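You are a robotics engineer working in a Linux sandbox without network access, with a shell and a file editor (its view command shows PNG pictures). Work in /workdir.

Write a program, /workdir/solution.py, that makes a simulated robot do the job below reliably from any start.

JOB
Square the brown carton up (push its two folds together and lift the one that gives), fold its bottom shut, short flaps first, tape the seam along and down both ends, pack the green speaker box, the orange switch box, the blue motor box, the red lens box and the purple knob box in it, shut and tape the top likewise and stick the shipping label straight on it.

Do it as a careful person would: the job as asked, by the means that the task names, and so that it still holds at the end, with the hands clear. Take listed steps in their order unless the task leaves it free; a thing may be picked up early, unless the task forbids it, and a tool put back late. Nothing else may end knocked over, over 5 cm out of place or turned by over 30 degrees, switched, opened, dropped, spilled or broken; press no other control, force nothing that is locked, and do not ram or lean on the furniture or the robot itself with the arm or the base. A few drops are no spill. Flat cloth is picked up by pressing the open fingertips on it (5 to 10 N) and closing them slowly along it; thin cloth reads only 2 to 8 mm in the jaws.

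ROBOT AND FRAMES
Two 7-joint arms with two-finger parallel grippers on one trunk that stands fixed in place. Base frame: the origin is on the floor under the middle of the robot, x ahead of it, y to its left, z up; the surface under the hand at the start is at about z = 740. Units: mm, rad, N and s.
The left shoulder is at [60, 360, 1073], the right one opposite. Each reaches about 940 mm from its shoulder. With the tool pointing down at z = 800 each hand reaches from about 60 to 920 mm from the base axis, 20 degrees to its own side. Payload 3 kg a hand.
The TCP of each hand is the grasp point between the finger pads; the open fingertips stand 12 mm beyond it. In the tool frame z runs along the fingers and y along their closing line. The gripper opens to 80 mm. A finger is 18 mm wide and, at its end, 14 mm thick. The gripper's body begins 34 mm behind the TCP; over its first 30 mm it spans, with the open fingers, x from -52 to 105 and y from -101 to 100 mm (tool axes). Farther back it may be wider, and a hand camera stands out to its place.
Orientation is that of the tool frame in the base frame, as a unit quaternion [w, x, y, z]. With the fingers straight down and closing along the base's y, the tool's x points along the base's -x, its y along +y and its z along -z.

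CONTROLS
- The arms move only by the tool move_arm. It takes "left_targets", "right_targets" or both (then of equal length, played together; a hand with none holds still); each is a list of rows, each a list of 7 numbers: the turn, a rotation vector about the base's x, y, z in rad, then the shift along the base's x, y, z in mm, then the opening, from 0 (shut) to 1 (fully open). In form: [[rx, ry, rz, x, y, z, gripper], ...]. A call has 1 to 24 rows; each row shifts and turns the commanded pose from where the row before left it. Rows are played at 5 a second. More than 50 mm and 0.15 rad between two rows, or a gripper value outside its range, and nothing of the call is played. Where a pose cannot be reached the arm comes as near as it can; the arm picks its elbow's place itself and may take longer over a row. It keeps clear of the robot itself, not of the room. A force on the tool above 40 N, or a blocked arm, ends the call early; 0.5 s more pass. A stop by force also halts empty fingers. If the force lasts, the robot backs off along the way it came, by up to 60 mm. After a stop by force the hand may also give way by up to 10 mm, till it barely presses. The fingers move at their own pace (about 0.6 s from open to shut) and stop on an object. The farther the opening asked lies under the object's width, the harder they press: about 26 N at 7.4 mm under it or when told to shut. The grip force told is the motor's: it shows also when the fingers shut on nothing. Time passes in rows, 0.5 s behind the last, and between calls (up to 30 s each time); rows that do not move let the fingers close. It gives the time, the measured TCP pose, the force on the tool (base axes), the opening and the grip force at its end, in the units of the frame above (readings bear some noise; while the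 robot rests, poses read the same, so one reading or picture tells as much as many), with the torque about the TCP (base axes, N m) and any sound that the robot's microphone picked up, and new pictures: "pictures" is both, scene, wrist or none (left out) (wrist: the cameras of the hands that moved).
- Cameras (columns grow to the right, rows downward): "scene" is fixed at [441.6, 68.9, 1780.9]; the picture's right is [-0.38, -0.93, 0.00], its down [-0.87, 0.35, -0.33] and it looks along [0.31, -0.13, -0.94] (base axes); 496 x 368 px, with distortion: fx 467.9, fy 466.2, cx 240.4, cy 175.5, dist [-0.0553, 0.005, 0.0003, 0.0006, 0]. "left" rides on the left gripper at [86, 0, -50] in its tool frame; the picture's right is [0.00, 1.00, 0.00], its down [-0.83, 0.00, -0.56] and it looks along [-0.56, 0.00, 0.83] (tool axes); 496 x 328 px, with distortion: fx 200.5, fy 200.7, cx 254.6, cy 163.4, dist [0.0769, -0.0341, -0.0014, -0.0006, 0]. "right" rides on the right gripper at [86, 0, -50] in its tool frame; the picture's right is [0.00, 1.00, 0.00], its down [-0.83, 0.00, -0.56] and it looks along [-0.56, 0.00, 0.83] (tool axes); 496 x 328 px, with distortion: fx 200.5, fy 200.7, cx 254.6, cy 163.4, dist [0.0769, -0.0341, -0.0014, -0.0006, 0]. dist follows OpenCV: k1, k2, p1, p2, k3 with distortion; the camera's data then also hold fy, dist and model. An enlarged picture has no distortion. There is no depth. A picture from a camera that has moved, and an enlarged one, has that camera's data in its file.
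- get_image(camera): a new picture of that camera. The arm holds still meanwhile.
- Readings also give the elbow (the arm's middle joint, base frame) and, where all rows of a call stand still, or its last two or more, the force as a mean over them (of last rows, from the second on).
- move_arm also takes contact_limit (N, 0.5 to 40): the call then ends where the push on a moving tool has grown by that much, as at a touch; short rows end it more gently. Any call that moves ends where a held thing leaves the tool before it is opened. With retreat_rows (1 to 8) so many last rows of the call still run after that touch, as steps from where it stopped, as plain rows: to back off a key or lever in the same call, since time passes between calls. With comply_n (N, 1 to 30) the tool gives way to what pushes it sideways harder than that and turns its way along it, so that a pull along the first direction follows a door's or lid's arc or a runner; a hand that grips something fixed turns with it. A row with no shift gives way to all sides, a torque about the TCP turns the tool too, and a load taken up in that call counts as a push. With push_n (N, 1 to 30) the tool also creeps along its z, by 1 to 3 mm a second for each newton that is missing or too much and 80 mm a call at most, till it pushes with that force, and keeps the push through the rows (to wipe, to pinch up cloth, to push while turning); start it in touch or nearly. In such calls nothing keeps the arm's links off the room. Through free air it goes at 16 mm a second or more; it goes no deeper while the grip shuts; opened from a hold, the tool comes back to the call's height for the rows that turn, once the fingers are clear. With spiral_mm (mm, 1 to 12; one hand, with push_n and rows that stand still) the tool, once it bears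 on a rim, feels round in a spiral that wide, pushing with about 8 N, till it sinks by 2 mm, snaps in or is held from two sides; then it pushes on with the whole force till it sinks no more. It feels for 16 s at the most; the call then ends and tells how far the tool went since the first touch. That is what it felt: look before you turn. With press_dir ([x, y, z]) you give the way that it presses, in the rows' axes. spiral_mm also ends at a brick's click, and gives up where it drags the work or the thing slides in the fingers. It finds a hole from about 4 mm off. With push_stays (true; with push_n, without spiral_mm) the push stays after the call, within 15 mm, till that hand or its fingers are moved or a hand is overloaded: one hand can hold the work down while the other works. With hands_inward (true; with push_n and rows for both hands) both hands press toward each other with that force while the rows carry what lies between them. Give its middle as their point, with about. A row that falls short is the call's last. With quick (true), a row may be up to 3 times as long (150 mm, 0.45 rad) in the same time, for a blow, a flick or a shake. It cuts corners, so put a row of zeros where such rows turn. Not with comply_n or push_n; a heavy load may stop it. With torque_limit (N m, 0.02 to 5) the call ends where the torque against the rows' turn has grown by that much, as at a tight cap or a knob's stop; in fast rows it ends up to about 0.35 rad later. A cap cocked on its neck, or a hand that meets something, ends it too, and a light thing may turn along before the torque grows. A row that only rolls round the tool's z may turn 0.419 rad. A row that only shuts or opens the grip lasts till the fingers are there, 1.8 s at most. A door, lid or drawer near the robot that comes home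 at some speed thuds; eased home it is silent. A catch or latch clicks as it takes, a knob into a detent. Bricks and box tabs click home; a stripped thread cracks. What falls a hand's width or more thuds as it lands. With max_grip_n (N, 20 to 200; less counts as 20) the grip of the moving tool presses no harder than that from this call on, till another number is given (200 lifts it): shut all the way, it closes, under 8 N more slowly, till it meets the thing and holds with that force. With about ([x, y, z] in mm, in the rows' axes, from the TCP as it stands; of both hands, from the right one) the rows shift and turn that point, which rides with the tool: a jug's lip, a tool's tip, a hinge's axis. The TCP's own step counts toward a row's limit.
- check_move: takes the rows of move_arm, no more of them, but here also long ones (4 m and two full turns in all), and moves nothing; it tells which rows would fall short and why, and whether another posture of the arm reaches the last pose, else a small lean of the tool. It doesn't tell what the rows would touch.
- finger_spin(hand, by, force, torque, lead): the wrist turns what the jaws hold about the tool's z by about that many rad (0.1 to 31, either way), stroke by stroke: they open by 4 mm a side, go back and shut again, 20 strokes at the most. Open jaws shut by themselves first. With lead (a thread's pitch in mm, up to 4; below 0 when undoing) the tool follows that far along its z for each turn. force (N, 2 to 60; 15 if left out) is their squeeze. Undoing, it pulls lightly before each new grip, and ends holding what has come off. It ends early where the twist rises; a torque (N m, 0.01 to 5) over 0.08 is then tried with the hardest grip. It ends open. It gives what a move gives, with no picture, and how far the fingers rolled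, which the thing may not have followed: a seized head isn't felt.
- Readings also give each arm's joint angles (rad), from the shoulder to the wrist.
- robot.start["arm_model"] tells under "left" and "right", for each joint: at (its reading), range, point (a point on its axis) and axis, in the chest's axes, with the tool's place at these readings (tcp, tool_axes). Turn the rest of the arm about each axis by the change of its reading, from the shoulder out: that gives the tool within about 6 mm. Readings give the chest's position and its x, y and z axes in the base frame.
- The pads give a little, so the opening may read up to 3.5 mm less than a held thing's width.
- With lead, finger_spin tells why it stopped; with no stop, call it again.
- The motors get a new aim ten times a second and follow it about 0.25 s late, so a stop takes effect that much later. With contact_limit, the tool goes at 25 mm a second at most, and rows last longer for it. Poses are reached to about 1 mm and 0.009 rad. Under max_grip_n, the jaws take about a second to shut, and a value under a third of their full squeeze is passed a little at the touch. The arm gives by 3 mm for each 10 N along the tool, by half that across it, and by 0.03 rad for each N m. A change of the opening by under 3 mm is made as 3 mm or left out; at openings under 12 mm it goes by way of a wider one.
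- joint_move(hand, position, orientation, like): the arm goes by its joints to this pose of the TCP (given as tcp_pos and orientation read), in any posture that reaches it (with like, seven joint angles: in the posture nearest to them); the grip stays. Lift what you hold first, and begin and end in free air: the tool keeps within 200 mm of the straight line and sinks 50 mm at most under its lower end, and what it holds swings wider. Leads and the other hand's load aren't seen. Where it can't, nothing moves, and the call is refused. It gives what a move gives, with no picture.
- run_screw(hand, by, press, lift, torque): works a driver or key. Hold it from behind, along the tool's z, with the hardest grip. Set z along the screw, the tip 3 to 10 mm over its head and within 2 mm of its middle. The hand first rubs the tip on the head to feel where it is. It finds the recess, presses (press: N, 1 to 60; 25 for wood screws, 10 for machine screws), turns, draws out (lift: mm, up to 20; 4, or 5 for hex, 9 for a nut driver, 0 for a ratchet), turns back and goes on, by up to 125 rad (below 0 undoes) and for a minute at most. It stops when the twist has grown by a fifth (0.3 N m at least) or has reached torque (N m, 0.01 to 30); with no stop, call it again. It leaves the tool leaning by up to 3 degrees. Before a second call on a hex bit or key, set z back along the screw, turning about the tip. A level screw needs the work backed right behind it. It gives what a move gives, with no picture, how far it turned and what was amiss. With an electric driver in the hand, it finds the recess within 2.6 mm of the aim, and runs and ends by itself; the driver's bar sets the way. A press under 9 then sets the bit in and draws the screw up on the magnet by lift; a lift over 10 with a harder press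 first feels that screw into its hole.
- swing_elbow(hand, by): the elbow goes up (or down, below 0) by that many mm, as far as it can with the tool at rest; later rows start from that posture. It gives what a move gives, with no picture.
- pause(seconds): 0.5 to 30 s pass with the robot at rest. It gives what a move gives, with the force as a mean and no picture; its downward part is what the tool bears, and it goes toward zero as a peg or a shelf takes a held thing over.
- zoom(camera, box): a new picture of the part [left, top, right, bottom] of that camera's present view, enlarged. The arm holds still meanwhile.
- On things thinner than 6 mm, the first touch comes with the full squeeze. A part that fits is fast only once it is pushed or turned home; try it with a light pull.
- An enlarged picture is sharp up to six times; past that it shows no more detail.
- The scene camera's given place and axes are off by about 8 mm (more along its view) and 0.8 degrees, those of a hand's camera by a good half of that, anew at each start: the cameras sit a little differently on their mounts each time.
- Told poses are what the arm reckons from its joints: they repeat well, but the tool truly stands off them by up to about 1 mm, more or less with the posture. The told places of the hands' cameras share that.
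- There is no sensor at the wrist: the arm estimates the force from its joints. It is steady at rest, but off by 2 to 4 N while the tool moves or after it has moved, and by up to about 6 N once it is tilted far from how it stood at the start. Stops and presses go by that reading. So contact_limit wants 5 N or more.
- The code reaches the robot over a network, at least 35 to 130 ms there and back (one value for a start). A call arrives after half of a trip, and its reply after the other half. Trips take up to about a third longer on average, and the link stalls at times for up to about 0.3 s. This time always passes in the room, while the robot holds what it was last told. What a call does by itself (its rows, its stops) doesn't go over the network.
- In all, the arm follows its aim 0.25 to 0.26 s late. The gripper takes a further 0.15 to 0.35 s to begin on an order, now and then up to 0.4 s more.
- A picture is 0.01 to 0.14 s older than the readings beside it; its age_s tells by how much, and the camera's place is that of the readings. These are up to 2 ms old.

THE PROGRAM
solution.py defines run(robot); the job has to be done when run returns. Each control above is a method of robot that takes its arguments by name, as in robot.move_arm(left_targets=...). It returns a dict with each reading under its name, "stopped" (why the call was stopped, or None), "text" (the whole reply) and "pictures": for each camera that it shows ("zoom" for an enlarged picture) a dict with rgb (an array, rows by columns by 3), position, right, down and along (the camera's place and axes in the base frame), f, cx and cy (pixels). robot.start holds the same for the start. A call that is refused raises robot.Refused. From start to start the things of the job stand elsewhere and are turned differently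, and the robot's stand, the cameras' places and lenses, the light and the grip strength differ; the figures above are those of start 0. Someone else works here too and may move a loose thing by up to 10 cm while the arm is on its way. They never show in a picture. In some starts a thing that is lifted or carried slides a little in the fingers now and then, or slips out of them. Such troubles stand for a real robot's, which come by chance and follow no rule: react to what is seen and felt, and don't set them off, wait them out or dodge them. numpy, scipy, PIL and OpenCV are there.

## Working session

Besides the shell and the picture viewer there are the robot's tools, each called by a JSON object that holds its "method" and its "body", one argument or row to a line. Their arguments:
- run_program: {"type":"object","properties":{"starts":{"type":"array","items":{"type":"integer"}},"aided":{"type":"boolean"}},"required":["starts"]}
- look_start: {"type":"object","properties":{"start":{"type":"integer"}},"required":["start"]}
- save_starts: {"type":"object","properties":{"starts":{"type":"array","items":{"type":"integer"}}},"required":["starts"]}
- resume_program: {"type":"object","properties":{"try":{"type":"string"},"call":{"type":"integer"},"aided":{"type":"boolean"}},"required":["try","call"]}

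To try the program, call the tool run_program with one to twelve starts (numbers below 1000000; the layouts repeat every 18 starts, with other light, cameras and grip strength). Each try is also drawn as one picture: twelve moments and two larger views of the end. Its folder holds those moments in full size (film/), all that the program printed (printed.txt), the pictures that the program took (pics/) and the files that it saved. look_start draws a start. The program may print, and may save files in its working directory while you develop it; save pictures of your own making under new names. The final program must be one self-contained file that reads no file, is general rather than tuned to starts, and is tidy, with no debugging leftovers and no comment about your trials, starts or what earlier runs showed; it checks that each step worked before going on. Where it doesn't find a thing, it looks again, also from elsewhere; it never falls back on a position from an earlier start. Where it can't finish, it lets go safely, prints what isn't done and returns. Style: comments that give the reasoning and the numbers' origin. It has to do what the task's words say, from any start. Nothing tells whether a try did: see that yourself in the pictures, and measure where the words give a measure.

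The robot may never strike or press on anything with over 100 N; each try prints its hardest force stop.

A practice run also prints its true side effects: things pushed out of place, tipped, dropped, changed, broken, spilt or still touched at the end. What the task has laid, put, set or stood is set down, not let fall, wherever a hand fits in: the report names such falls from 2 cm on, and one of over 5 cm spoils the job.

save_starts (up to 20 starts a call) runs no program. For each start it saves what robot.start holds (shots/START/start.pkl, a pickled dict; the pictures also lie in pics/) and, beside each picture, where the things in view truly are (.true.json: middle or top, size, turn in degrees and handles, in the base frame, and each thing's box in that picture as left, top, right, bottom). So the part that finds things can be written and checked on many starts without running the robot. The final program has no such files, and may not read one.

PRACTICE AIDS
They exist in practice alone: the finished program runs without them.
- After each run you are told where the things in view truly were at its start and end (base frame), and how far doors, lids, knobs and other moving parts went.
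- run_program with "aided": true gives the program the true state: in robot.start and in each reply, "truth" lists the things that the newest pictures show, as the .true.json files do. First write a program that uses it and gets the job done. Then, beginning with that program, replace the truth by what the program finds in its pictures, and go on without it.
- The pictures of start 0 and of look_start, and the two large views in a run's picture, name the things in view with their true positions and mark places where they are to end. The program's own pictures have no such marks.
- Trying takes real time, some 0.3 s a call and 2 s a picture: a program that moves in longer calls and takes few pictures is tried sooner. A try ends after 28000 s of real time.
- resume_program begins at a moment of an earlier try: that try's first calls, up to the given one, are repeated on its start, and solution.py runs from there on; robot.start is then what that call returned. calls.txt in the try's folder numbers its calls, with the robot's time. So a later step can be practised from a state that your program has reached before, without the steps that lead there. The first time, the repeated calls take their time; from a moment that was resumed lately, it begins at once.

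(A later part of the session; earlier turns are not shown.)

View /workdir/tmp/m.png

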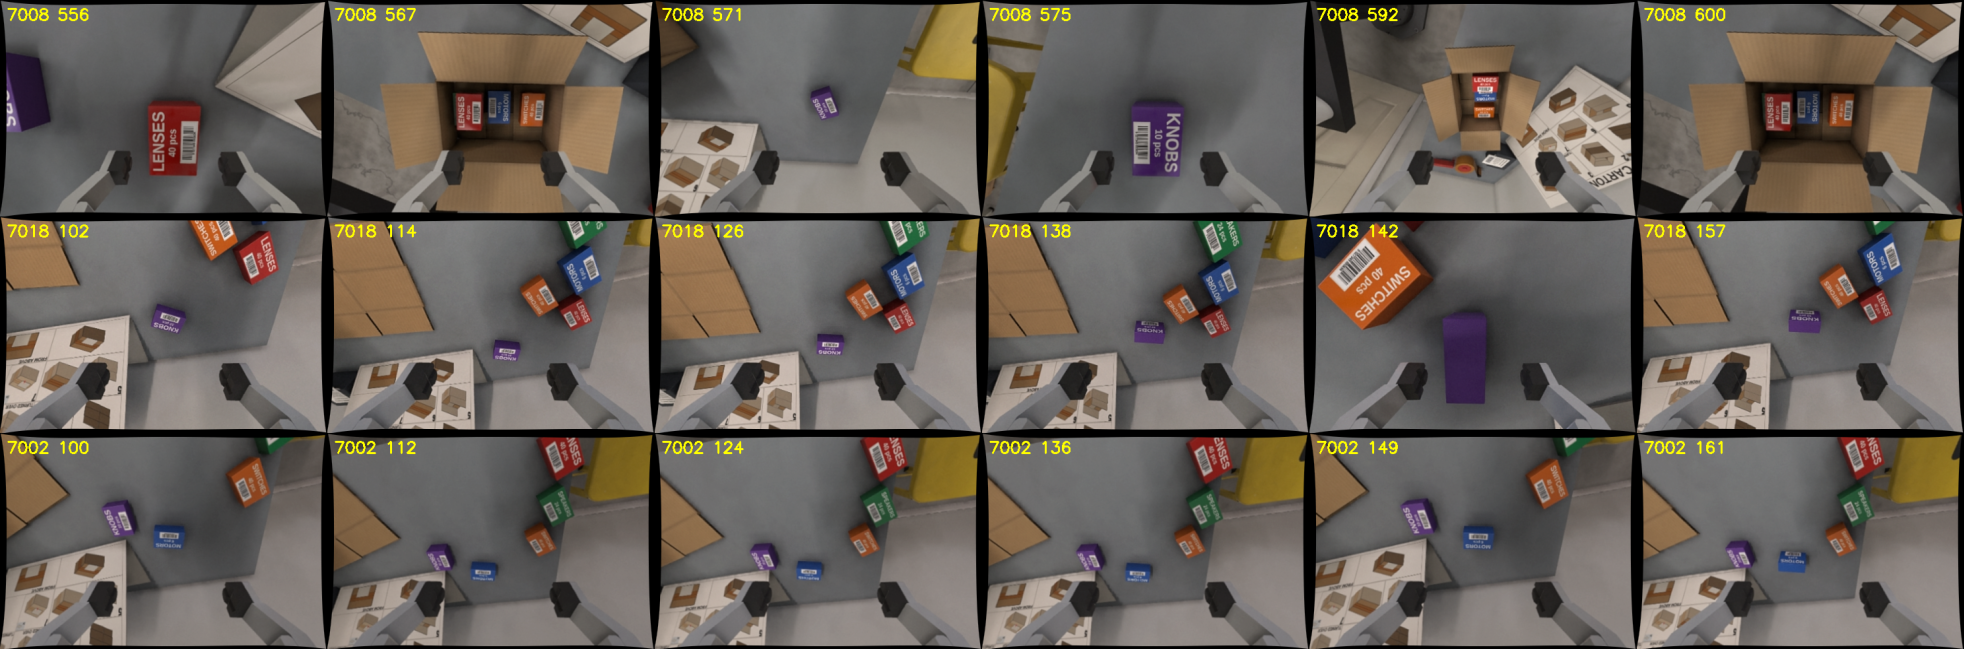

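```bash
cd /workdir && ls && wc -l src/*.py solution.py
```

```text
__pycache__
dev
pics
runs
shots
solution.py
src
start0
tmp
   254 src/a_core.py
   270 src/b_eyes.py
   359 src/c_carton.py
   334 src/d_tape.py
   270 src/e_boxes.py
    93 src/f_label.py
   439 src/g_job.py
    19 src/h_run.py
  2025 solution.py
  4063 total
```

```bash
cd /workdir && timeout 500 python3 tmp/p5.py 12 2>&1 | tail -20; python3 dev/final.py; diff <(cat tmp/final_089.py) solution.py | head -150
```

```text
== step 0 find the things 7 calls t 12
== step 1 make room for the carton 35 calls t 76
== step 2 square the carton up 42 calls t 200
== step 3 stand it bottom up 13 calls t 230
== step 4 fold its bottom shut 17 calls t 301
== step 5 tape its bottom 148 calls t 603
== step 6 turn it over 39 calls t 685
tip_over:245 clear 213 (37,37) | l mar 0.12(q5) sig 0.223 err 0 ey 273 low 814 [ 0.35  0.46  0.17  2.53 -2.74  1.46  1.44] | r mar 0.09(q5) sig 0.221 err 0 ey 280 low 814 [ 0.31  0.46  0.18  2.54 -2.77  1.46  1.44]
tip_over:246 clear 141 (37,37) | l mar 0.13(q5) sig 0.223 err 0 ey 271 low 814 [ 0.38  0.49  0.21  2.47 -2.68  1.45  1.4 ] | r mar 0.11(q5) sig 0.221 err 0 ey 277 low 814 [ 0.35  0.49  0.22  2.49 -2.7   1.46  1.4 ]
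== step 7 spread its top flaps 12 calls t 727
== step 8 pack the five boxes 93 calls t 884
== step 9 fold its top shut 24 calls t 968
== step 10 tape its top 148 calls t 1271
== step 11 stick the label on 41 calls t 1362
press_label:67 clear 22 (37,23) | l mar 0.83(q6) sig 0.113 err 0 ey 271 low 910 [ 0.33  0.54  0.31  2.    1.77  0.26 -2.28]
undefined: []
unused: ['_', 'run']
2034 lines; longest 125 ; over 130: 0
words: ['start', 'runs', 'tries', 'run']
331,332c331,332
<     # The mounts are good to about 3 mm and 0.3 degrees on each axis: that is the unit of the unknowns.
<     spread = np.repeat([3, np.radians(0.3)], 3)
---
>     # The mounts are good to about 3 mm across the view, 5.5 mm along it and 0.3 degrees: the units of the unknowns.
>     spread = np.r_[3, 3, 5.5, np.radians([0.3] * 3)]
344c344
<     # False pairs miss by many pixels; they lose their weight as the scale shrinks.
---
>     # False pairs miss by many pixels. The arc tangent caps what they count for, ever lower as the scale shrinks.
346,348c346,347
<     for scale in (2, 1, 0.4):
<         weights = 1 / (1 + (misses(errors) / scale) ** 2)
<         errors = least_squares(lambda e: np.r_[misses(e) * weights / scale / 2, e], errors).x
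---
>     for scale in (3, 1, 0.4):
>         errors = least_squares(lambda e: np.r_[np.arctan(misses(e) / scale), e], errors).x
1081,1088c1080,1091
<     guesses = []
<     for view, red in zip(views, reds):
<         for blob, (z, dip, roll) in itertools.product(blobs(red), GUN_RESTS):
<             (x, y), sides, yaw = cv2.minAreaRect(view.on_level(blob[:, 0], z)[:, :2].astype(np.float32))
<             if 450 < x < 1050 and -900 < y < 50 and 60 < max(sides) < 200:
<                 guesses += [vec(x, y, z, yaw + 90 * (sides[1] > sides[0]) + back, dip, roll) for back in (0, 180)]
<     fits = [fit(views, masks, shape, guess) for guess in sorted(guesses, key=cover)[-6:]]
<     return best_of([(numbers, share * cover(numbers)) for numbers, share in fits if TABLE < numbers[2] < TABLE + 250])
---
>     # The outline of a roll looks much the same whichever way it lies, so every rest has its own fits.
>     fits = []
>     for z, dip, roll in GUN_RESTS:
>         guesses = []
>         for view, red in zip(views, reds):
>             for blob in blobs(red):
>                 (x, y), sides, yaw = cv2.minAreaRect(view.on_level(blob[:, 0], z)[:, :2].astype(np.float32))
>                 if 450 < x < 1050 and -900 < y < 50 and 60 < max(sides) < 200:
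>                     guesses += [vec(x, y, z, yaw + 90 * (sides[1] > sides[0]) + back, dip, roll) for back in (0, 180)]
>         fits += [fit(views, masks, shape, guess) for guess in sorted(guesses, key=cover)[-3:]]
>     return best_of([(numbers, share * cover(numbers)) for numbers, share in fits
>                     if TABLE - 8 < np.vstack(shape(numbers))[:, 2].min() < TABLE + 100])
1093,1094c1096,1097
<     off = Rotation.from_matrix(gun_frame(*fallen[3:]).T @ gun_frame(place[2])).magnitude()
<     return np.linalg.norm(level(fallen) - level(place)) < mm and off < np.radians(deg)
---
>     frame, off = gun_frame(*fallen[3:]), np.linalg.norm(level(fallen) - level(place))
>     return frame[2, 2] > cosd(20) and off < mm and frame[:, 0] @ heading(place[2]) > cosd(deg)
1132c1135
<     slant = dip - np.clip(dip, -25 if cosd(camera - yaw) < 0 else 10, 15) if frame[2, 1] < 0 else 0
---
>     slant = dip - np.clip(dip, -14 if cosd(camera - yaw) < 0 else 10, 15) if frame[2, 1] < 0 else 0
1428,1431c1431,1439
<     if not still_there(eyes.view("left"), colour, box):
<         raise Trouble("the %s box has moved" % colour)
<     arms.one("left", box_grasp(box, 22))
<     arms.one("left", box_grasp(box), step=10, contact_limit=10)
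---
>     view = eyes.view("left")
>     if not still_there(view, colour, box):
>         # A small difference is made good here, where the camera is nearest.
>         found, share = find_box(view, colour)
>         if share < 0.6 or np.linalg.norm(level(found - box)) > 20 or abs(wrap(found[2] - box[2], 180)) > 6:
>             raise Trouble("the %s box has moved" % colour)
>         arms.shift("left", level(found - box))
>     arms.shift("left", EZ * -23)
>     arms.shift("left", EZ * -22, step=10, contact_limit=10)
```

```bash
cd /workdir && cp solution.py tmp/final_090.py
```

```text
(no output)
```

{"method": "run_program", "body": {
  "starts": [8010,8011,8012,8014,8016,8018,8019,8020,8022,8023,8025,8026]
}}

```text
start 8010: the program ran to its end; ended at 1681 s after 882 calls; force stops 0; side effects: none; picture: runs/090_start8010/film.png
truly, at the start (base frame, mm): brown carton middle [664.0, -163.0, 742.0], turned -75.0 degrees; green speaker box middle [774.0, 307.0, 757.0], turned 7.0 degrees; brown carton inside top [621.0, -174.0, 818.0], turned -75.0 degrees; orange switch box middle [644.0, 31.0, 757.0], turned 52.0 degrees; blue motor box middle [907.0, 166.0, 757.0], turned -106.0 degrees; red lens box middle [731.0, 175.0, 757.0], turned 62.0 degrees; purple knob box middle [832.0, 66.0, 757.0], turned 175.0 degrees; shipping label middle [943.0, -450.0, 815.0], turned -88.0 degrees; brown carton left bottom flap middle [573.0, -150.0, 748.0], turned to 0.0 degrees (shut 90.0, open 0.0); brown carton front bottom flap middle [578.0, -185.0, 742.0], turned to 0.0 degrees (shut 90.0, open 0.0); brown carton back bottom flap middle [617.0, -330.0, 751.0], turned to 0.0 degrees (shut 90.0, open 0.0); brown carton left wall middle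 [655.0, -129.0, 748.0], turned to 2.0 degrees (shut 90.0, open 0.0); brown carton back wall middle [702.0, -307.0, 751.0], turned to 178.0 degrees (shut 90.0, open 0.0); brown carton left top flap middle [737.0, -107.0, 748.0], turned to 0.0 degrees (shut 90.0, open 0.0); brown carton front top flap middle [750.0, -140.0, 742.0], turned to 0.0 degrees (shut 90.0, open 0.0); brown carton back top flap middle [788.0, -285.0, 751.0], turned to 0.0 degrees (shut 90.0, open 0.0)
truly, at the end (base frame, mm): brown carton middle [730.0, 28.0, 792.0], turned -66.0 degrees; shipping label middle [628.0, -22.0, 845.0], turned 25.0 degrees; brown carton right top flap middle [690.0, -73.0, 839.0], turned to 89.7 degrees (shut 90.0, open 0.0); brown carton left top flap middle [632.0, 63.0, 839.0], turned to 89.7 degrees (shut 90.0, open 0.0); brown carton right wall middle [706.0, -108.0, 792.0], turned to 88.1 degrees (shut 90.0, open 0.0); brown carton left wall middle [615.0, 97.0, 792.0], turned to 88.1 degrees (shut 90.0, open 0.0); brown carton back top flap middle [626.0, -23.0, 843.0], turned to 90.0 degrees (shut 90.0, open 0.0); brown carton front top flap middle [695.0, 13.0, 843.0], turned to 89.8 degrees (shut 90.0, open 0.0); brown carton back wall middle [591.0, -38.0, 792.0], turned to 91.9 degrees (shut 90.0, open 0.0); leaflet middle [1006.0, -157.0, 873.0], turned -87.0 degrees; label feeder middle [969.0, -450.0, 777.0], turned -88.0 degrees; red tape gun middle [738.0, -635.0, 769.0], turned 12.0 degrees
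truly, parts that move: brown carton left bottom flap turns from 90 (shut) to 0 (open) degrees: 0 at the start, 0 to 147.5 on the way, 89.7 at the end; brown carton front bottom flap turns from 90 (shut) to 0 (open) degrees: 0 at the start, 0 to 90.4 on the way, 90 at the end; brown carton back bottom flap turns from 90 (shut) to 0 (open) degrees: 0 at the start, -2.3 to 90.4 on the way, 90 at the end; brown carton left wall turns from 90 (shut) to 0 (open) degrees: 2 at the start, 2 to 135 on the way, 88.1 at the end; brown carton back wall turns from 90 (shut) to 0 (open) degrees: 178 at the start, 45 to 178 on the way, 91.9 at the end; brown carton left top flap turns from 90 (shut) to 0 (open) degrees: 0 at the start, -108.8 to 106.9 on the way, 89.7 at the end; brown carton front top flap turns from 90 (shut) to 0 (open) degrees: 0 at the start, -91.6 to 90 on the way, 89.8 at the end; brown carton back top flap turns from 90 (shut) to 0 (open) degrees: 0 at the start, -92.6 to 90 on the way, 90 at the end

start 8011: the program ran to its end; ended at 1651 s after 867 calls; force stops 0; side effects: none; picture: runs/090_start8011/film.png
truly, at the start (base frame, mm): brown carton middle [700.0, 15.0, 742.0], turned -90.0 degrees; green speaker box middle [620.0, 202.0, 757.0], turned -87.0 degrees; brown carton inside top [655.0, 15.0, 818.0], turned -90.0 degrees; orange switch box middle [566.0, 315.0, 757.0], turned -7.0 degrees; blue motor box middle [828.0, 326.0, 757.0], turned 119.0 degrees; red lens box middle [712.0, 330.0, 757.0], turned -42.0 degrees; purple knob box middle [797.0, 166.0, 757.0], turned -8.0 degrees; shipping label middle [870.0, -295.0, 815.0], turned -90.0 degrees; brown carton back bottom flap middle [611.0, -135.0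, 751.0], turned to 0.0 degrees (shut 90.0, open 0.0); brown carton back wall middle [700.0, -135.0, 751.0], turned to 178.0 degrees (shut 90.0, open 0.0); brown carton back top flap middle [789.0, -135.0, 751.0], turned to 0.0 degrees (shut 90.0, open 0.0); brown carton front bottom flap middle [611.0, 15.0, 742.0], turned to 0.0 degrees (shut 90.0, open 0.0); brown carton left bottom flap middle [615.0, 50.0, 748.0], turned to 0.0 degrees (shut 90.0, open 0.0); brown carton left wall middle [700.0, 50.0, 748.0], turned to 2.0 degrees (shut 90.0, open 0.0); brown carton front top flap middle [789.0, 15.0, 742.0], turned to 0.0 degrees (shut 90.0, open 0.0); brown carton left top flap middle [785.0, 50.0, 748.0], turned to 0.0 degrees (shut 90.0, open 0.0)
truly, at the end (base frame, mm): brown carton middle [702.0, 27.0, 792.0], turned -66.0 degrees; shipping label middle [602.0, -20.0, 845.0], turned 25.0 degrees; brown carton right top flap middle [663.0, -75.0, 839.0], turned to 89.7 degrees (shut 90.0, open 0.0); red tape gun middle [674.0, -455.0, 769.0], turned 10.0 degrees; brown carton right wall middle [680.0, -109.0, 792.0], turned to 88.0 degrees (shut 90.0, open 0.0); brown carton left top flap middle [604.0, 61.0, 839.0], turned to 89.7 degrees (shut 90.0, open 0.0); brown carton left wall middle [587.0, 95.0, 792.0], turned to 88.0 degrees (shut 90.0, open 0.0); brown carton back top flap middle [599.0, -25.0, 843.0], turned to 90.0 degrees (shut 90.0, open 0.0); brown carton front top flap middle [668.0, 11.0, 843.0], turned to 89.9 degrees (shut 90.0, open 0.0); label feeder middle [896.0, -295.0, 777.0], turned -90.0 degrees; brown carton back wall middle [565.0, -41.0, 792.0], turned to 92.0 degrees (shut 90.0, open 0.0)
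truly, parts that move: brown carton back bottom flap turns from 90 (shut) to 0 (open) degrees: 0 at the start, -2.3 to 90.3 on the way, 90 at the end; brown carton back wall turns from 90 (shut) to 0 (open) degrees: 178 at the start, 45 to 178 on the way, 92 at the end; brown carton back top flap turns from 90 (shut) to 0 (open) degrees: 0 at the start, -90 to 90.1 on the way, 90 at the end; brown carton front bottom flap turns from 90 (shut) to 0 (open) degrees: 0 at the start, 0 to 90.3 on the way, 90 at the end; brown carton left bottom flap turns from 90 (shut) to 0 (open) degrees: 0 at the start, 0 to 148.5 on the way, 89.7 at the end; brown carton left wall turns from 90 (shut) to 0 (open) degrees: 2 at the start, 2 to 135 on the way, 88 at the end; brown carton front top flap turns from 90 (shut) to 0 (open) degrees: 0 at the start, -91.4 to 90.1 on the way, 89.9 at the end; brown carton left top flap turns from 90 (shut) to 0 (open) degrees: 0 at the start, -108.5 to 107.3 on the way, 89.7 at the end
Drawing back: a move was cut short (stopped in row 14 (right hand): the held thing left the tool; the commanded pose is now the measured one)

start 8012: the program ran to its end; ended at 1790 s after 972 calls; force stops 0; side effects: none; picture: runs/090_start8012/film.png
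truly, at the start (base frame, mm): brown carton middle [737.0, -64.0, 742.0], turned -94.0 degrees; green speaker box middle [706.0, 217.0, 757.0], turned -163.0 degrees; brown carton inside top [692.0, -61.0, 818.0], turned -94.0 degrees; orange switch box middle [719.0, 319.0, 757.0], turned 108.0 degrees; blue motor box middle [561.0, 273.0, 757.0], turned 92.0 degrees; red lens box middle [591.0, 173.0, 757.0], turned 9.0 degrees; purple knob box middle [834.0, 213.0, 757.0], turned -97.0 degrees; shipping label middle [908.0, -352.0, 815.0], turned -80.0 degrees; brown carton back bottom flap middle [639.0, -208.0, 751.0], turned to 0.0 degrees (shut 90.0, open 0.0); brown carton right bottom flap middle [640.0, -243.0, 744.0], turned to -0.0 degrees (shut 90.0, open 0.0); brown carton back wall middle [727.0, -214.0, 751.0], turned to 178.0 degrees (shut 90.0, open 0.0); brown carton front bottom flap middle [648.0, -58.0, 742.0], turned to 0.0 degrees (shut 90.0, open 0.0); brown carton back top flap middle [816.0, -219.0, 751.0], turned to 0.0 degrees (shut 90.0, open 0.0); brown carton left bottom flap middle [654.0, -23.0, 748.0], turned to 0.0 degrees (shut 90.0, open 0.0); brown carton left wall middle [739.0, -29.0, 748.0], turned to 2.0 degrees (shut 90.0, open 0.0); brown carton front top flap middle [826.0, -70.0, 742.0], turned to 0.0 degrees (shut 90.0, open 0.0)
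truly, at the end (base frame, mm): brown carton middle [731.0, 28.0, 792.0], turned -66.0 degrees; shipping label middle [630.0, -24.0, 846.0], turned 25.0 degrees; brown carton right top flap middle [691.0, -72.0, 839.0], turned to 89.7 degrees (shut 90.0, open 0.0); brown carton left top flap middle [633.0, 63.0, 839.0], turned to 89.6 degrees (shut 90.0, open 0.0); brown carton right wall middle [707.0, -107.0, 792.0], turned to 88.3 degrees (shut 90.0, open 0.0); brown carton left wall middle [617.0, 98.0, 792.0], turned to 88.3 degrees (shut 90.0, open 0.0); brown carton back top flap middle [627.0, -22.0, 844.0], turned to 89.1 degrees (shut 90.0, open 0.0); brown carton front top flap middle [696.0, 13.0, 844.0], turned to 88.9 degrees (shut 90.0, open 0.0); red tape gun middle [686.0, -546.0, 769.0], turned 17.0 degrees; brown carton back wall middle [592.0, -37.0, 792.0], turned to 91.7 degrees (shut 90.0, open 0.0); label feeder middle [933.0, -347.0, 777.0], turned -80.0 degrees
truly, parts that move: brown carton back bottom flap turns from 90 (shut) to 0 (open) degrees: 0 at the start, -2.2 to 90.3 on the way, 90 at the end; brown carton right bottom flap turns from 90 (shut) to 0 (open) degrees: -0 at the start, -0 to 154 on the way, 89.7 at the end; brown carton back wall turns from 90 (shut) to 0 (open) degrees: 178 at the start, 45 to 178 on the way, 91.7 at the end; brown carton front bottom flap turns from 90 (shut) to 0 (open) degrees: 0 at the start, 0 to 90.3 on the way, 90 at the end; brown carton back top flap turns from 90 (shut) to 0 (open) degrees: 0 at the start, -90.9 to 89.2 on the way, 89.1 at the end; brown carton left bottom flap turns from 90 (shut) to 0 (open) degrees: 0 at the start, 0 to 146 on the way, 89.7 at the end; brown carton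 left wall turns from 90 (shut) to 0 (open) degrees: 2 at the start, 2 to 135 on the way, 88.3 at the end; brown carton front top flap turns from 90 (shut) to 0 (open) degrees: 0 at the start, -91.2 to 89 on the way, 88.9 at the end
Drawing back: a move was cut short (stopped in row 14 (right hand): the held thing left the tool; the commanded pose is now the measured one)
Drawing back: a move was cut short (stopped in row 5 (left hand): the held thing left the tool; the commanded pose is now the measured one)
Drawing back: a move was cut short (stopped in row 8 (right hand): the held thing left the tool; the commanded pose is now the measured one)

start 8014: the program ran to its end; ended at 1572 s after 863 calls; force stops 0; side effects: none; picture: runs/090_start8014/film.png
truly, at the start (base frame, mm): brown carton middle [695.0, -23.0, 742.0], turned -91.0 degrees; green speaker box middle [569.0, 240.0, 757.0], turned 124.0 degrees; brown carton inside top [651.0, -22.0, 818.0], turned -91.0 degrees; orange switch box middle [627.0, 381.0, 757.0], turned 32.0 degrees; blue motor box middle [800.0, 323.0, 757.0], turned -111.0 degrees; red lens box middle [686.0, 258.0, 757.0], turned -84.0 degrees; purple knob box middle [765.0, 206.0, 757.0], turned 100.0 degrees; shipping label middle [931.0, -307.0, 815.0], turned -87.0 degrees; brown carton back wall middle [693.0, -173.0, 751.0], turned to 178.0 degrees (shut 90.0, open 0.0); brown carton back bottom flap middle [605.0, -172.0, 751.0], turned to 0.0 degrees (shut 90.0, open 0.0); brown carton back top flap middle [782.0, -174.0, 751.0], turned to 0.0 degrees (shut 90.0, open 0.0); brown carton front bottom flap middle [606.0, -22.0, 742.0], turned to 0.0 degrees (shut 90.0, open 0.0); brown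 carton left wall middle [696.0, 12.0, 748.0], turned to 2.0 degrees (shut 90.0, open 0.0); brown carton left bottom flap middle [611.0, 13.0, 748.0], turned to 0.0 degrees (shut 90.0, open 0.0); brown carton front top flap middle [784.0, -24.0, 742.0], turned to 0.0 degrees (shut 90.0, open 0.0); brown carton left top flap middle [781.0, 11.0, 748.0], turned to 0.0 degrees (shut 90.0, open 0.0)
truly, at the end (base frame, mm): brown carton middle [729.0, 29.0, 792.0], turned -66.0 degrees; shipping label middle [629.0, -22.0, 845.0], turned 25.0 degrees; brown carton right top flap middle [689.0, -73.0, 839.0], turned to 89.7 degrees (shut 90.0, open 0.0); brown carton left top flap middle [631.0, 63.0, 839.0], turned to 89.7 degrees (shut 90.0, open 0.0); brown carton right wall middle [706.0, -107.0, 792.0], turned to 88.1 degrees (shut 90.0, open 0.0); brown carton left wall middle [614.0, 97.0, 792.0], turned to 88.1 degrees (shut 90.0, open 0.0); red tape gun middle [731.0, -475.0, 769.0], turned 4.0 degrees; brown carton back top flap middle [626.0, -23.0, 843.0], turned to 89.7 degrees (shut 90.0, open 0.0); brown carton front top flap middle [694.0, 13.0, 843.0], turned to 89.4 degrees (shut 90.0, open 0.0); brown carton back wall middle [591.0, -39.0, 792.0], turned to 91.9 degrees (shut 90.0, open 0.0); label feeder middle [957.0, -306.0, 777.0], turned -87.0 degrees
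truly, parts that move: brown carton back wall turns from 90 (shut) to 0 (open) degrees: 178 at the start, 45 to 178 on the way, 91.9 at the end; brown carton back bottom flap turns from 90 (shut) to 0 (open) degrees: 0 at the start, -2.3 to 90.4 on the way, 90 at the end; brown carton back top flap turns from 90 (shut) to 0 (open) degrees: 0 at the start, -89.6 to 89.7 on the way, 89.7 at the end; brown carton front bottom flap turns from 90 (shut) to 0 (open) degrees: 0 at the start, -1.5 to 90.3 on the way, 90 at the end; brown carton left wall turns from 90 (shut) to 0 (open) degrees: 2 at the start, 2 to 135 on the way, 88.1 at the end; brown carton left bottom flap turns from 90 (shut) to 0 (open) degrees: 0 at the start, 0 to 146.6 on the way, 89.7 at the end; brown carton front top flap turns from 90 (shut) to 0 (open) degrees: 0 at the start, -91.2 to 89.6 on the way, 89.4 at the end; brown carton left top flap turns from 90 (shut) to 0 (open) degrees: 0 at the start, -109.1 to 107.2 on the way, 89.7 at the end

start 8016: the program ran to its end; ended at 1759 s after 910 calls; force stops 0; side effects: none; picture: runs/090_start8016/film.png
truly, at the start (base frame, mm): brown carton middle [686.0, -33.0, 742.0], turned -107.0 degrees; green speaker box middle [676.0, 410.0, 757.0], turned 69.0 degrees; brown carton inside top [643.0, -20.0, 818.0], turned -107.0 degrees; orange switch box middle [745.0, 174.0, 757.0], turned 69.0 degrees; blue motor box middle [706.0, 276.0, 757.0], turned -80.0 degrees; red lens box middle [583.0, 169.0, 757.0], turned -10.0 degrees; purple knob box middle [889.0, 310.0, 757.0], turned -69.0 degrees; shipping label middle [870.0, -295.0, 815.0], turned -90.0 degrees; brown carton back bottom flap middle [558.0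, -151.0, 751.0], turned to 0.0 degrees (shut 90.0, open 0.0); brown carton back wall middle [643.0, -176.0, 751.0], turned to 178.0 degrees (shut 90.0, open 0.0); brown carton right bottom flap middle [552.0, -185.0, 744.0], turned to -0.0 degrees (shut 90.0, open 0.0); brown carton front bottom flap middle [601.0, -7.0, 742.0], turned to 0.0 degrees (shut 90.0, open 0.0); brown carton back top flap middle [728.0, -202.0, 751.0], turned to 0.0 degrees (shut 90.0, open 0.0); brown carton left bottom flap middle [615.0, 25.0, 748.0], turned to 0.0 degrees (shut 90.0, open 0.0); brown carton left wall middle [696.0, 1.0, 748.0], turned to 2.0 degrees (shut 90.0, open 0.0); brown carton front top flap middle [771.0, -58.0, 742.0], turned to 0.0 degrees (shut 90.0, open 0.0)
truly, at the end (base frame, mm): brown carton middle [706.0, 28.0, 792.0], turned -66.0 degrees; shipping label middle [605.0, -24.0, 846.0], turned 25.0 degrees; brown carton right top flap middle [666.0, -73.0, 839.0], turned to 89.7 degrees (shut 90.0, open 0.0); brown carton right wall middle [683.0, -107.0, 792.0], turned to 88.2 degrees (shut 90.0, open 0.0); brown carton left top flap middle [608.0, 63.0, 839.0], turned to 89.7 degrees (shut 90.0, open 0.0); brown carton left wall middle [592.0, 97.0, 792.0], turned to 88.2 degrees (shut 90.0, open 0.0); red tape gun middle [729.0, -483.0, 769.0], turned 8.0 degrees; brown carton back top flap middle [603.0, -23.0, 843.0], turned to 89.4 degrees (shut 90.0, open 0.0); brown carton front top flap middle [672.0, 13.0, 844.0], turned to 89.2 degrees (shut 90.0, open 0.0); label feeder middle [896.0, -295.0, 777.0], turned -90.0 degrees; brown carton back wall middle [568.0, -39.0, 792.0], turned to 91.8 degrees (shut 90.0, open 0.0)
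truly, parts that move: brown carton back bottom flap turns from 90 (shut) to 0 (open) degrees: 0 at the start, -2.3 to 90.3 on the way, 90 at the end; brown carton back wall turns from 90 (shut) to 0 (open) degrees: 178 at the start, 45 to 178 on the way, 91.8 at the end; brown carton right bottom flap turns from 90 (shut) to 0 (open) degrees: -0 at the start, -0 to 153.6 on the way, 89.7 at the end; brown carton front bottom flap turns from 90 (shut) to 0 (open) degrees: 0 at the start, 0 to 90.3 on the way, 90 at the end; brown carton back top flap turns from 90 (shut) to 0 (open) degrees: 0 at the start, -91.4 to 89.4 on the way, 89.4 at the end; brown carton left bottom flap turns from 90 (shut) to 0 (open) degrees: 0 at the start, 0 to 146.6 on the way, 89.7 at the end; brown carton left wall turns from 90 (shut) to 0 (open) degrees: 2 at the start, 2 to 135 on the way, 88.2 at the end; brown carton front top flap turns from 90 (shut) to 0 (open) degrees: 0 at the start, -92 to 90 on the way, 89.2 at the end
Drawing back: a move was cut short (stopped in row 22 (right hand): the held thing left the tool; the commanded pose is now the measured one)
Drawing back: a move was cut short (stopped in row 5 (left hand): the held thing left the tool; the commanded pose is now the measured one)

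start 8018: the program ran to its end; ended at 1694 s after 938 calls; force stops 0; side effects: none; picture: runs/090_start8018/film.png
truly, at the start (base frame, mm): brown carton middle [707.0, -70.0, 742.0], turned -105.0 degrees; green speaker box middle [592.0, 164.0, 757.0], turned -125.0 degrees; brown carton inside top [663.0, -58.0, 818.0], turned -105.0 degrees; orange switch box middle [590.0, 340.0, 757.0], turned -126.0 degrees; blue motor box middle [842.0, 260.0, 757.0], turned 50.0 degrees; red lens box middle [718.0, 331.0, 757.0], turned -141.0 degrees; purple knob box middle [795.0, 105.0, 757.0], turned -26.0 degrees; shipping label middle [907.0, -381.0, 815.0], turned -91.0 degrees; brown carton back bottom flap middle [583.0, -192.0, 751.0], turned to 0.0 degrees (shut 90.0, open 0.0); brown carton back wall middle [669.0, -215.0, 751.0], turned to 178.0 degrees (shut 90.0, open 0.0); brown carton front bottom flap middle [621.0, -47.0, 742.0], turned to 0.0 degrees (shut 90.0, open 0.0); brown carton back top flap middle [754.0, -237.0, 751.0], turned to 0.0 degrees (shut 90.0, open 0.0); brown carton left bottom flap middle [633.0, -14.0, 748.0], turned to 0.0 degrees (shut 90.0, open 0.0); brown carton left wall middle [716.0, -36.0, 748.0], turned to 2.0 degrees (shut 90.0, open 0.0); brown carton front top flap middle [793.0, -92.0, 742.0], turned to 0.0 degrees (shut 90.0, open 0.0); brown carton left top flap middle [798.0, -57.0, 748.0], turned to 0.0 degrees (shut 90.0, open 0.0)
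truly, at the end (base frame, mm): brown carton middle [730.0, 28.0, 792.0], turned -66.0 degrees; shipping label middle [626.0, -20.0, 845.0], turned 24.0 degrees; brown carton right top flap middle [689.0, -73.0, 839.0], turned to 89.8 degrees (shut 90.0, open 0.0); brown carton left top flap middle [631.0, 63.0, 839.0], turned to 89.8 degrees (shut 90.0, open 0.0); brown carton right wall middle [705.0, -107.0, 792.0], turned to 88.5 degrees (shut 90.0, open 0.0); brown carton left wall middle [615.0, 97.0, 792.0], turned to 88.5 degrees (shut 90.0, open 0.0); brown carton back top flap middle [625.0, -22.0, 843.0], turned to 90.1 degrees (shut 90.0, open 0.0); brown carton front top flap middle [695.0, 12.0, 843.0], turned to 90.1 degrees (shut 90.0, open 0.0); red tape gun middle [683.0, -518.0, 769.0], turned 10.0 degrees; brown carton back wall middle [590.0, -38.0, 792.0], turned to 91.5 degrees (shut 90.0, open 0.0); label feeder middle [933.0, -381.0, 777.0], turned -91.0 degrees
truly, parts that move: brown carton back bottom flap turns from 90 (shut) to 0 (open) degrees: 0 at the start, -2.3 to 90.3 on the way, 90 at the end; brown carton back wall turns from 90 (shut) to 0 (open) degrees: 178 at the start, 45 to 178 on the way, 91.5 at the end; brown carton front bottom flap turns from 90 (shut) to 0 (open) degrees: 0 at the start, 0 to 90.3 on the way, 90 at the end; brown carton back top flap turns from 90 (shut) to 0 (open) degrees: 0 at the start, -90.7 to 90.3 on the way, 90.1 at the end; brown carton left bottom flap turns from 90 (shut) to 0 (open) degrees: 0 at the start, 0 to 146 on the way, 89.7 at the end; brown carton left wall turns from 90 (shut) to 0 (open) degrees: 2 at the start, 2 to 135 on the way, 88.5 at the end; brown carton front top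 flap turns from 90 (shut) to 0 (open) degrees: 0 at the start, -90.5 to 90.3 on the way, 90.1 at the end; brown carton left top flap turns from 90 (shut) to 0 (open) degrees: 0 at the start, -106.6 to 107.2 on the way, 89.8 at the end
Drawing back: a move was cut short (stopped in row 7 (left hand): the held thing left the tool; the commanded pose is now the measured one)
Drawing back: the orange box lay under the carton's flaps
Drawing back: a move was cut short (stopped in row 6 (left hand): the held thing left the tool; the commanded pose is now the measured one)

start 8019: the program ran to its end; ended at 1571 s after 836 calls; force stops 0; side effects: none; picture: runs/090_start8019/film.png
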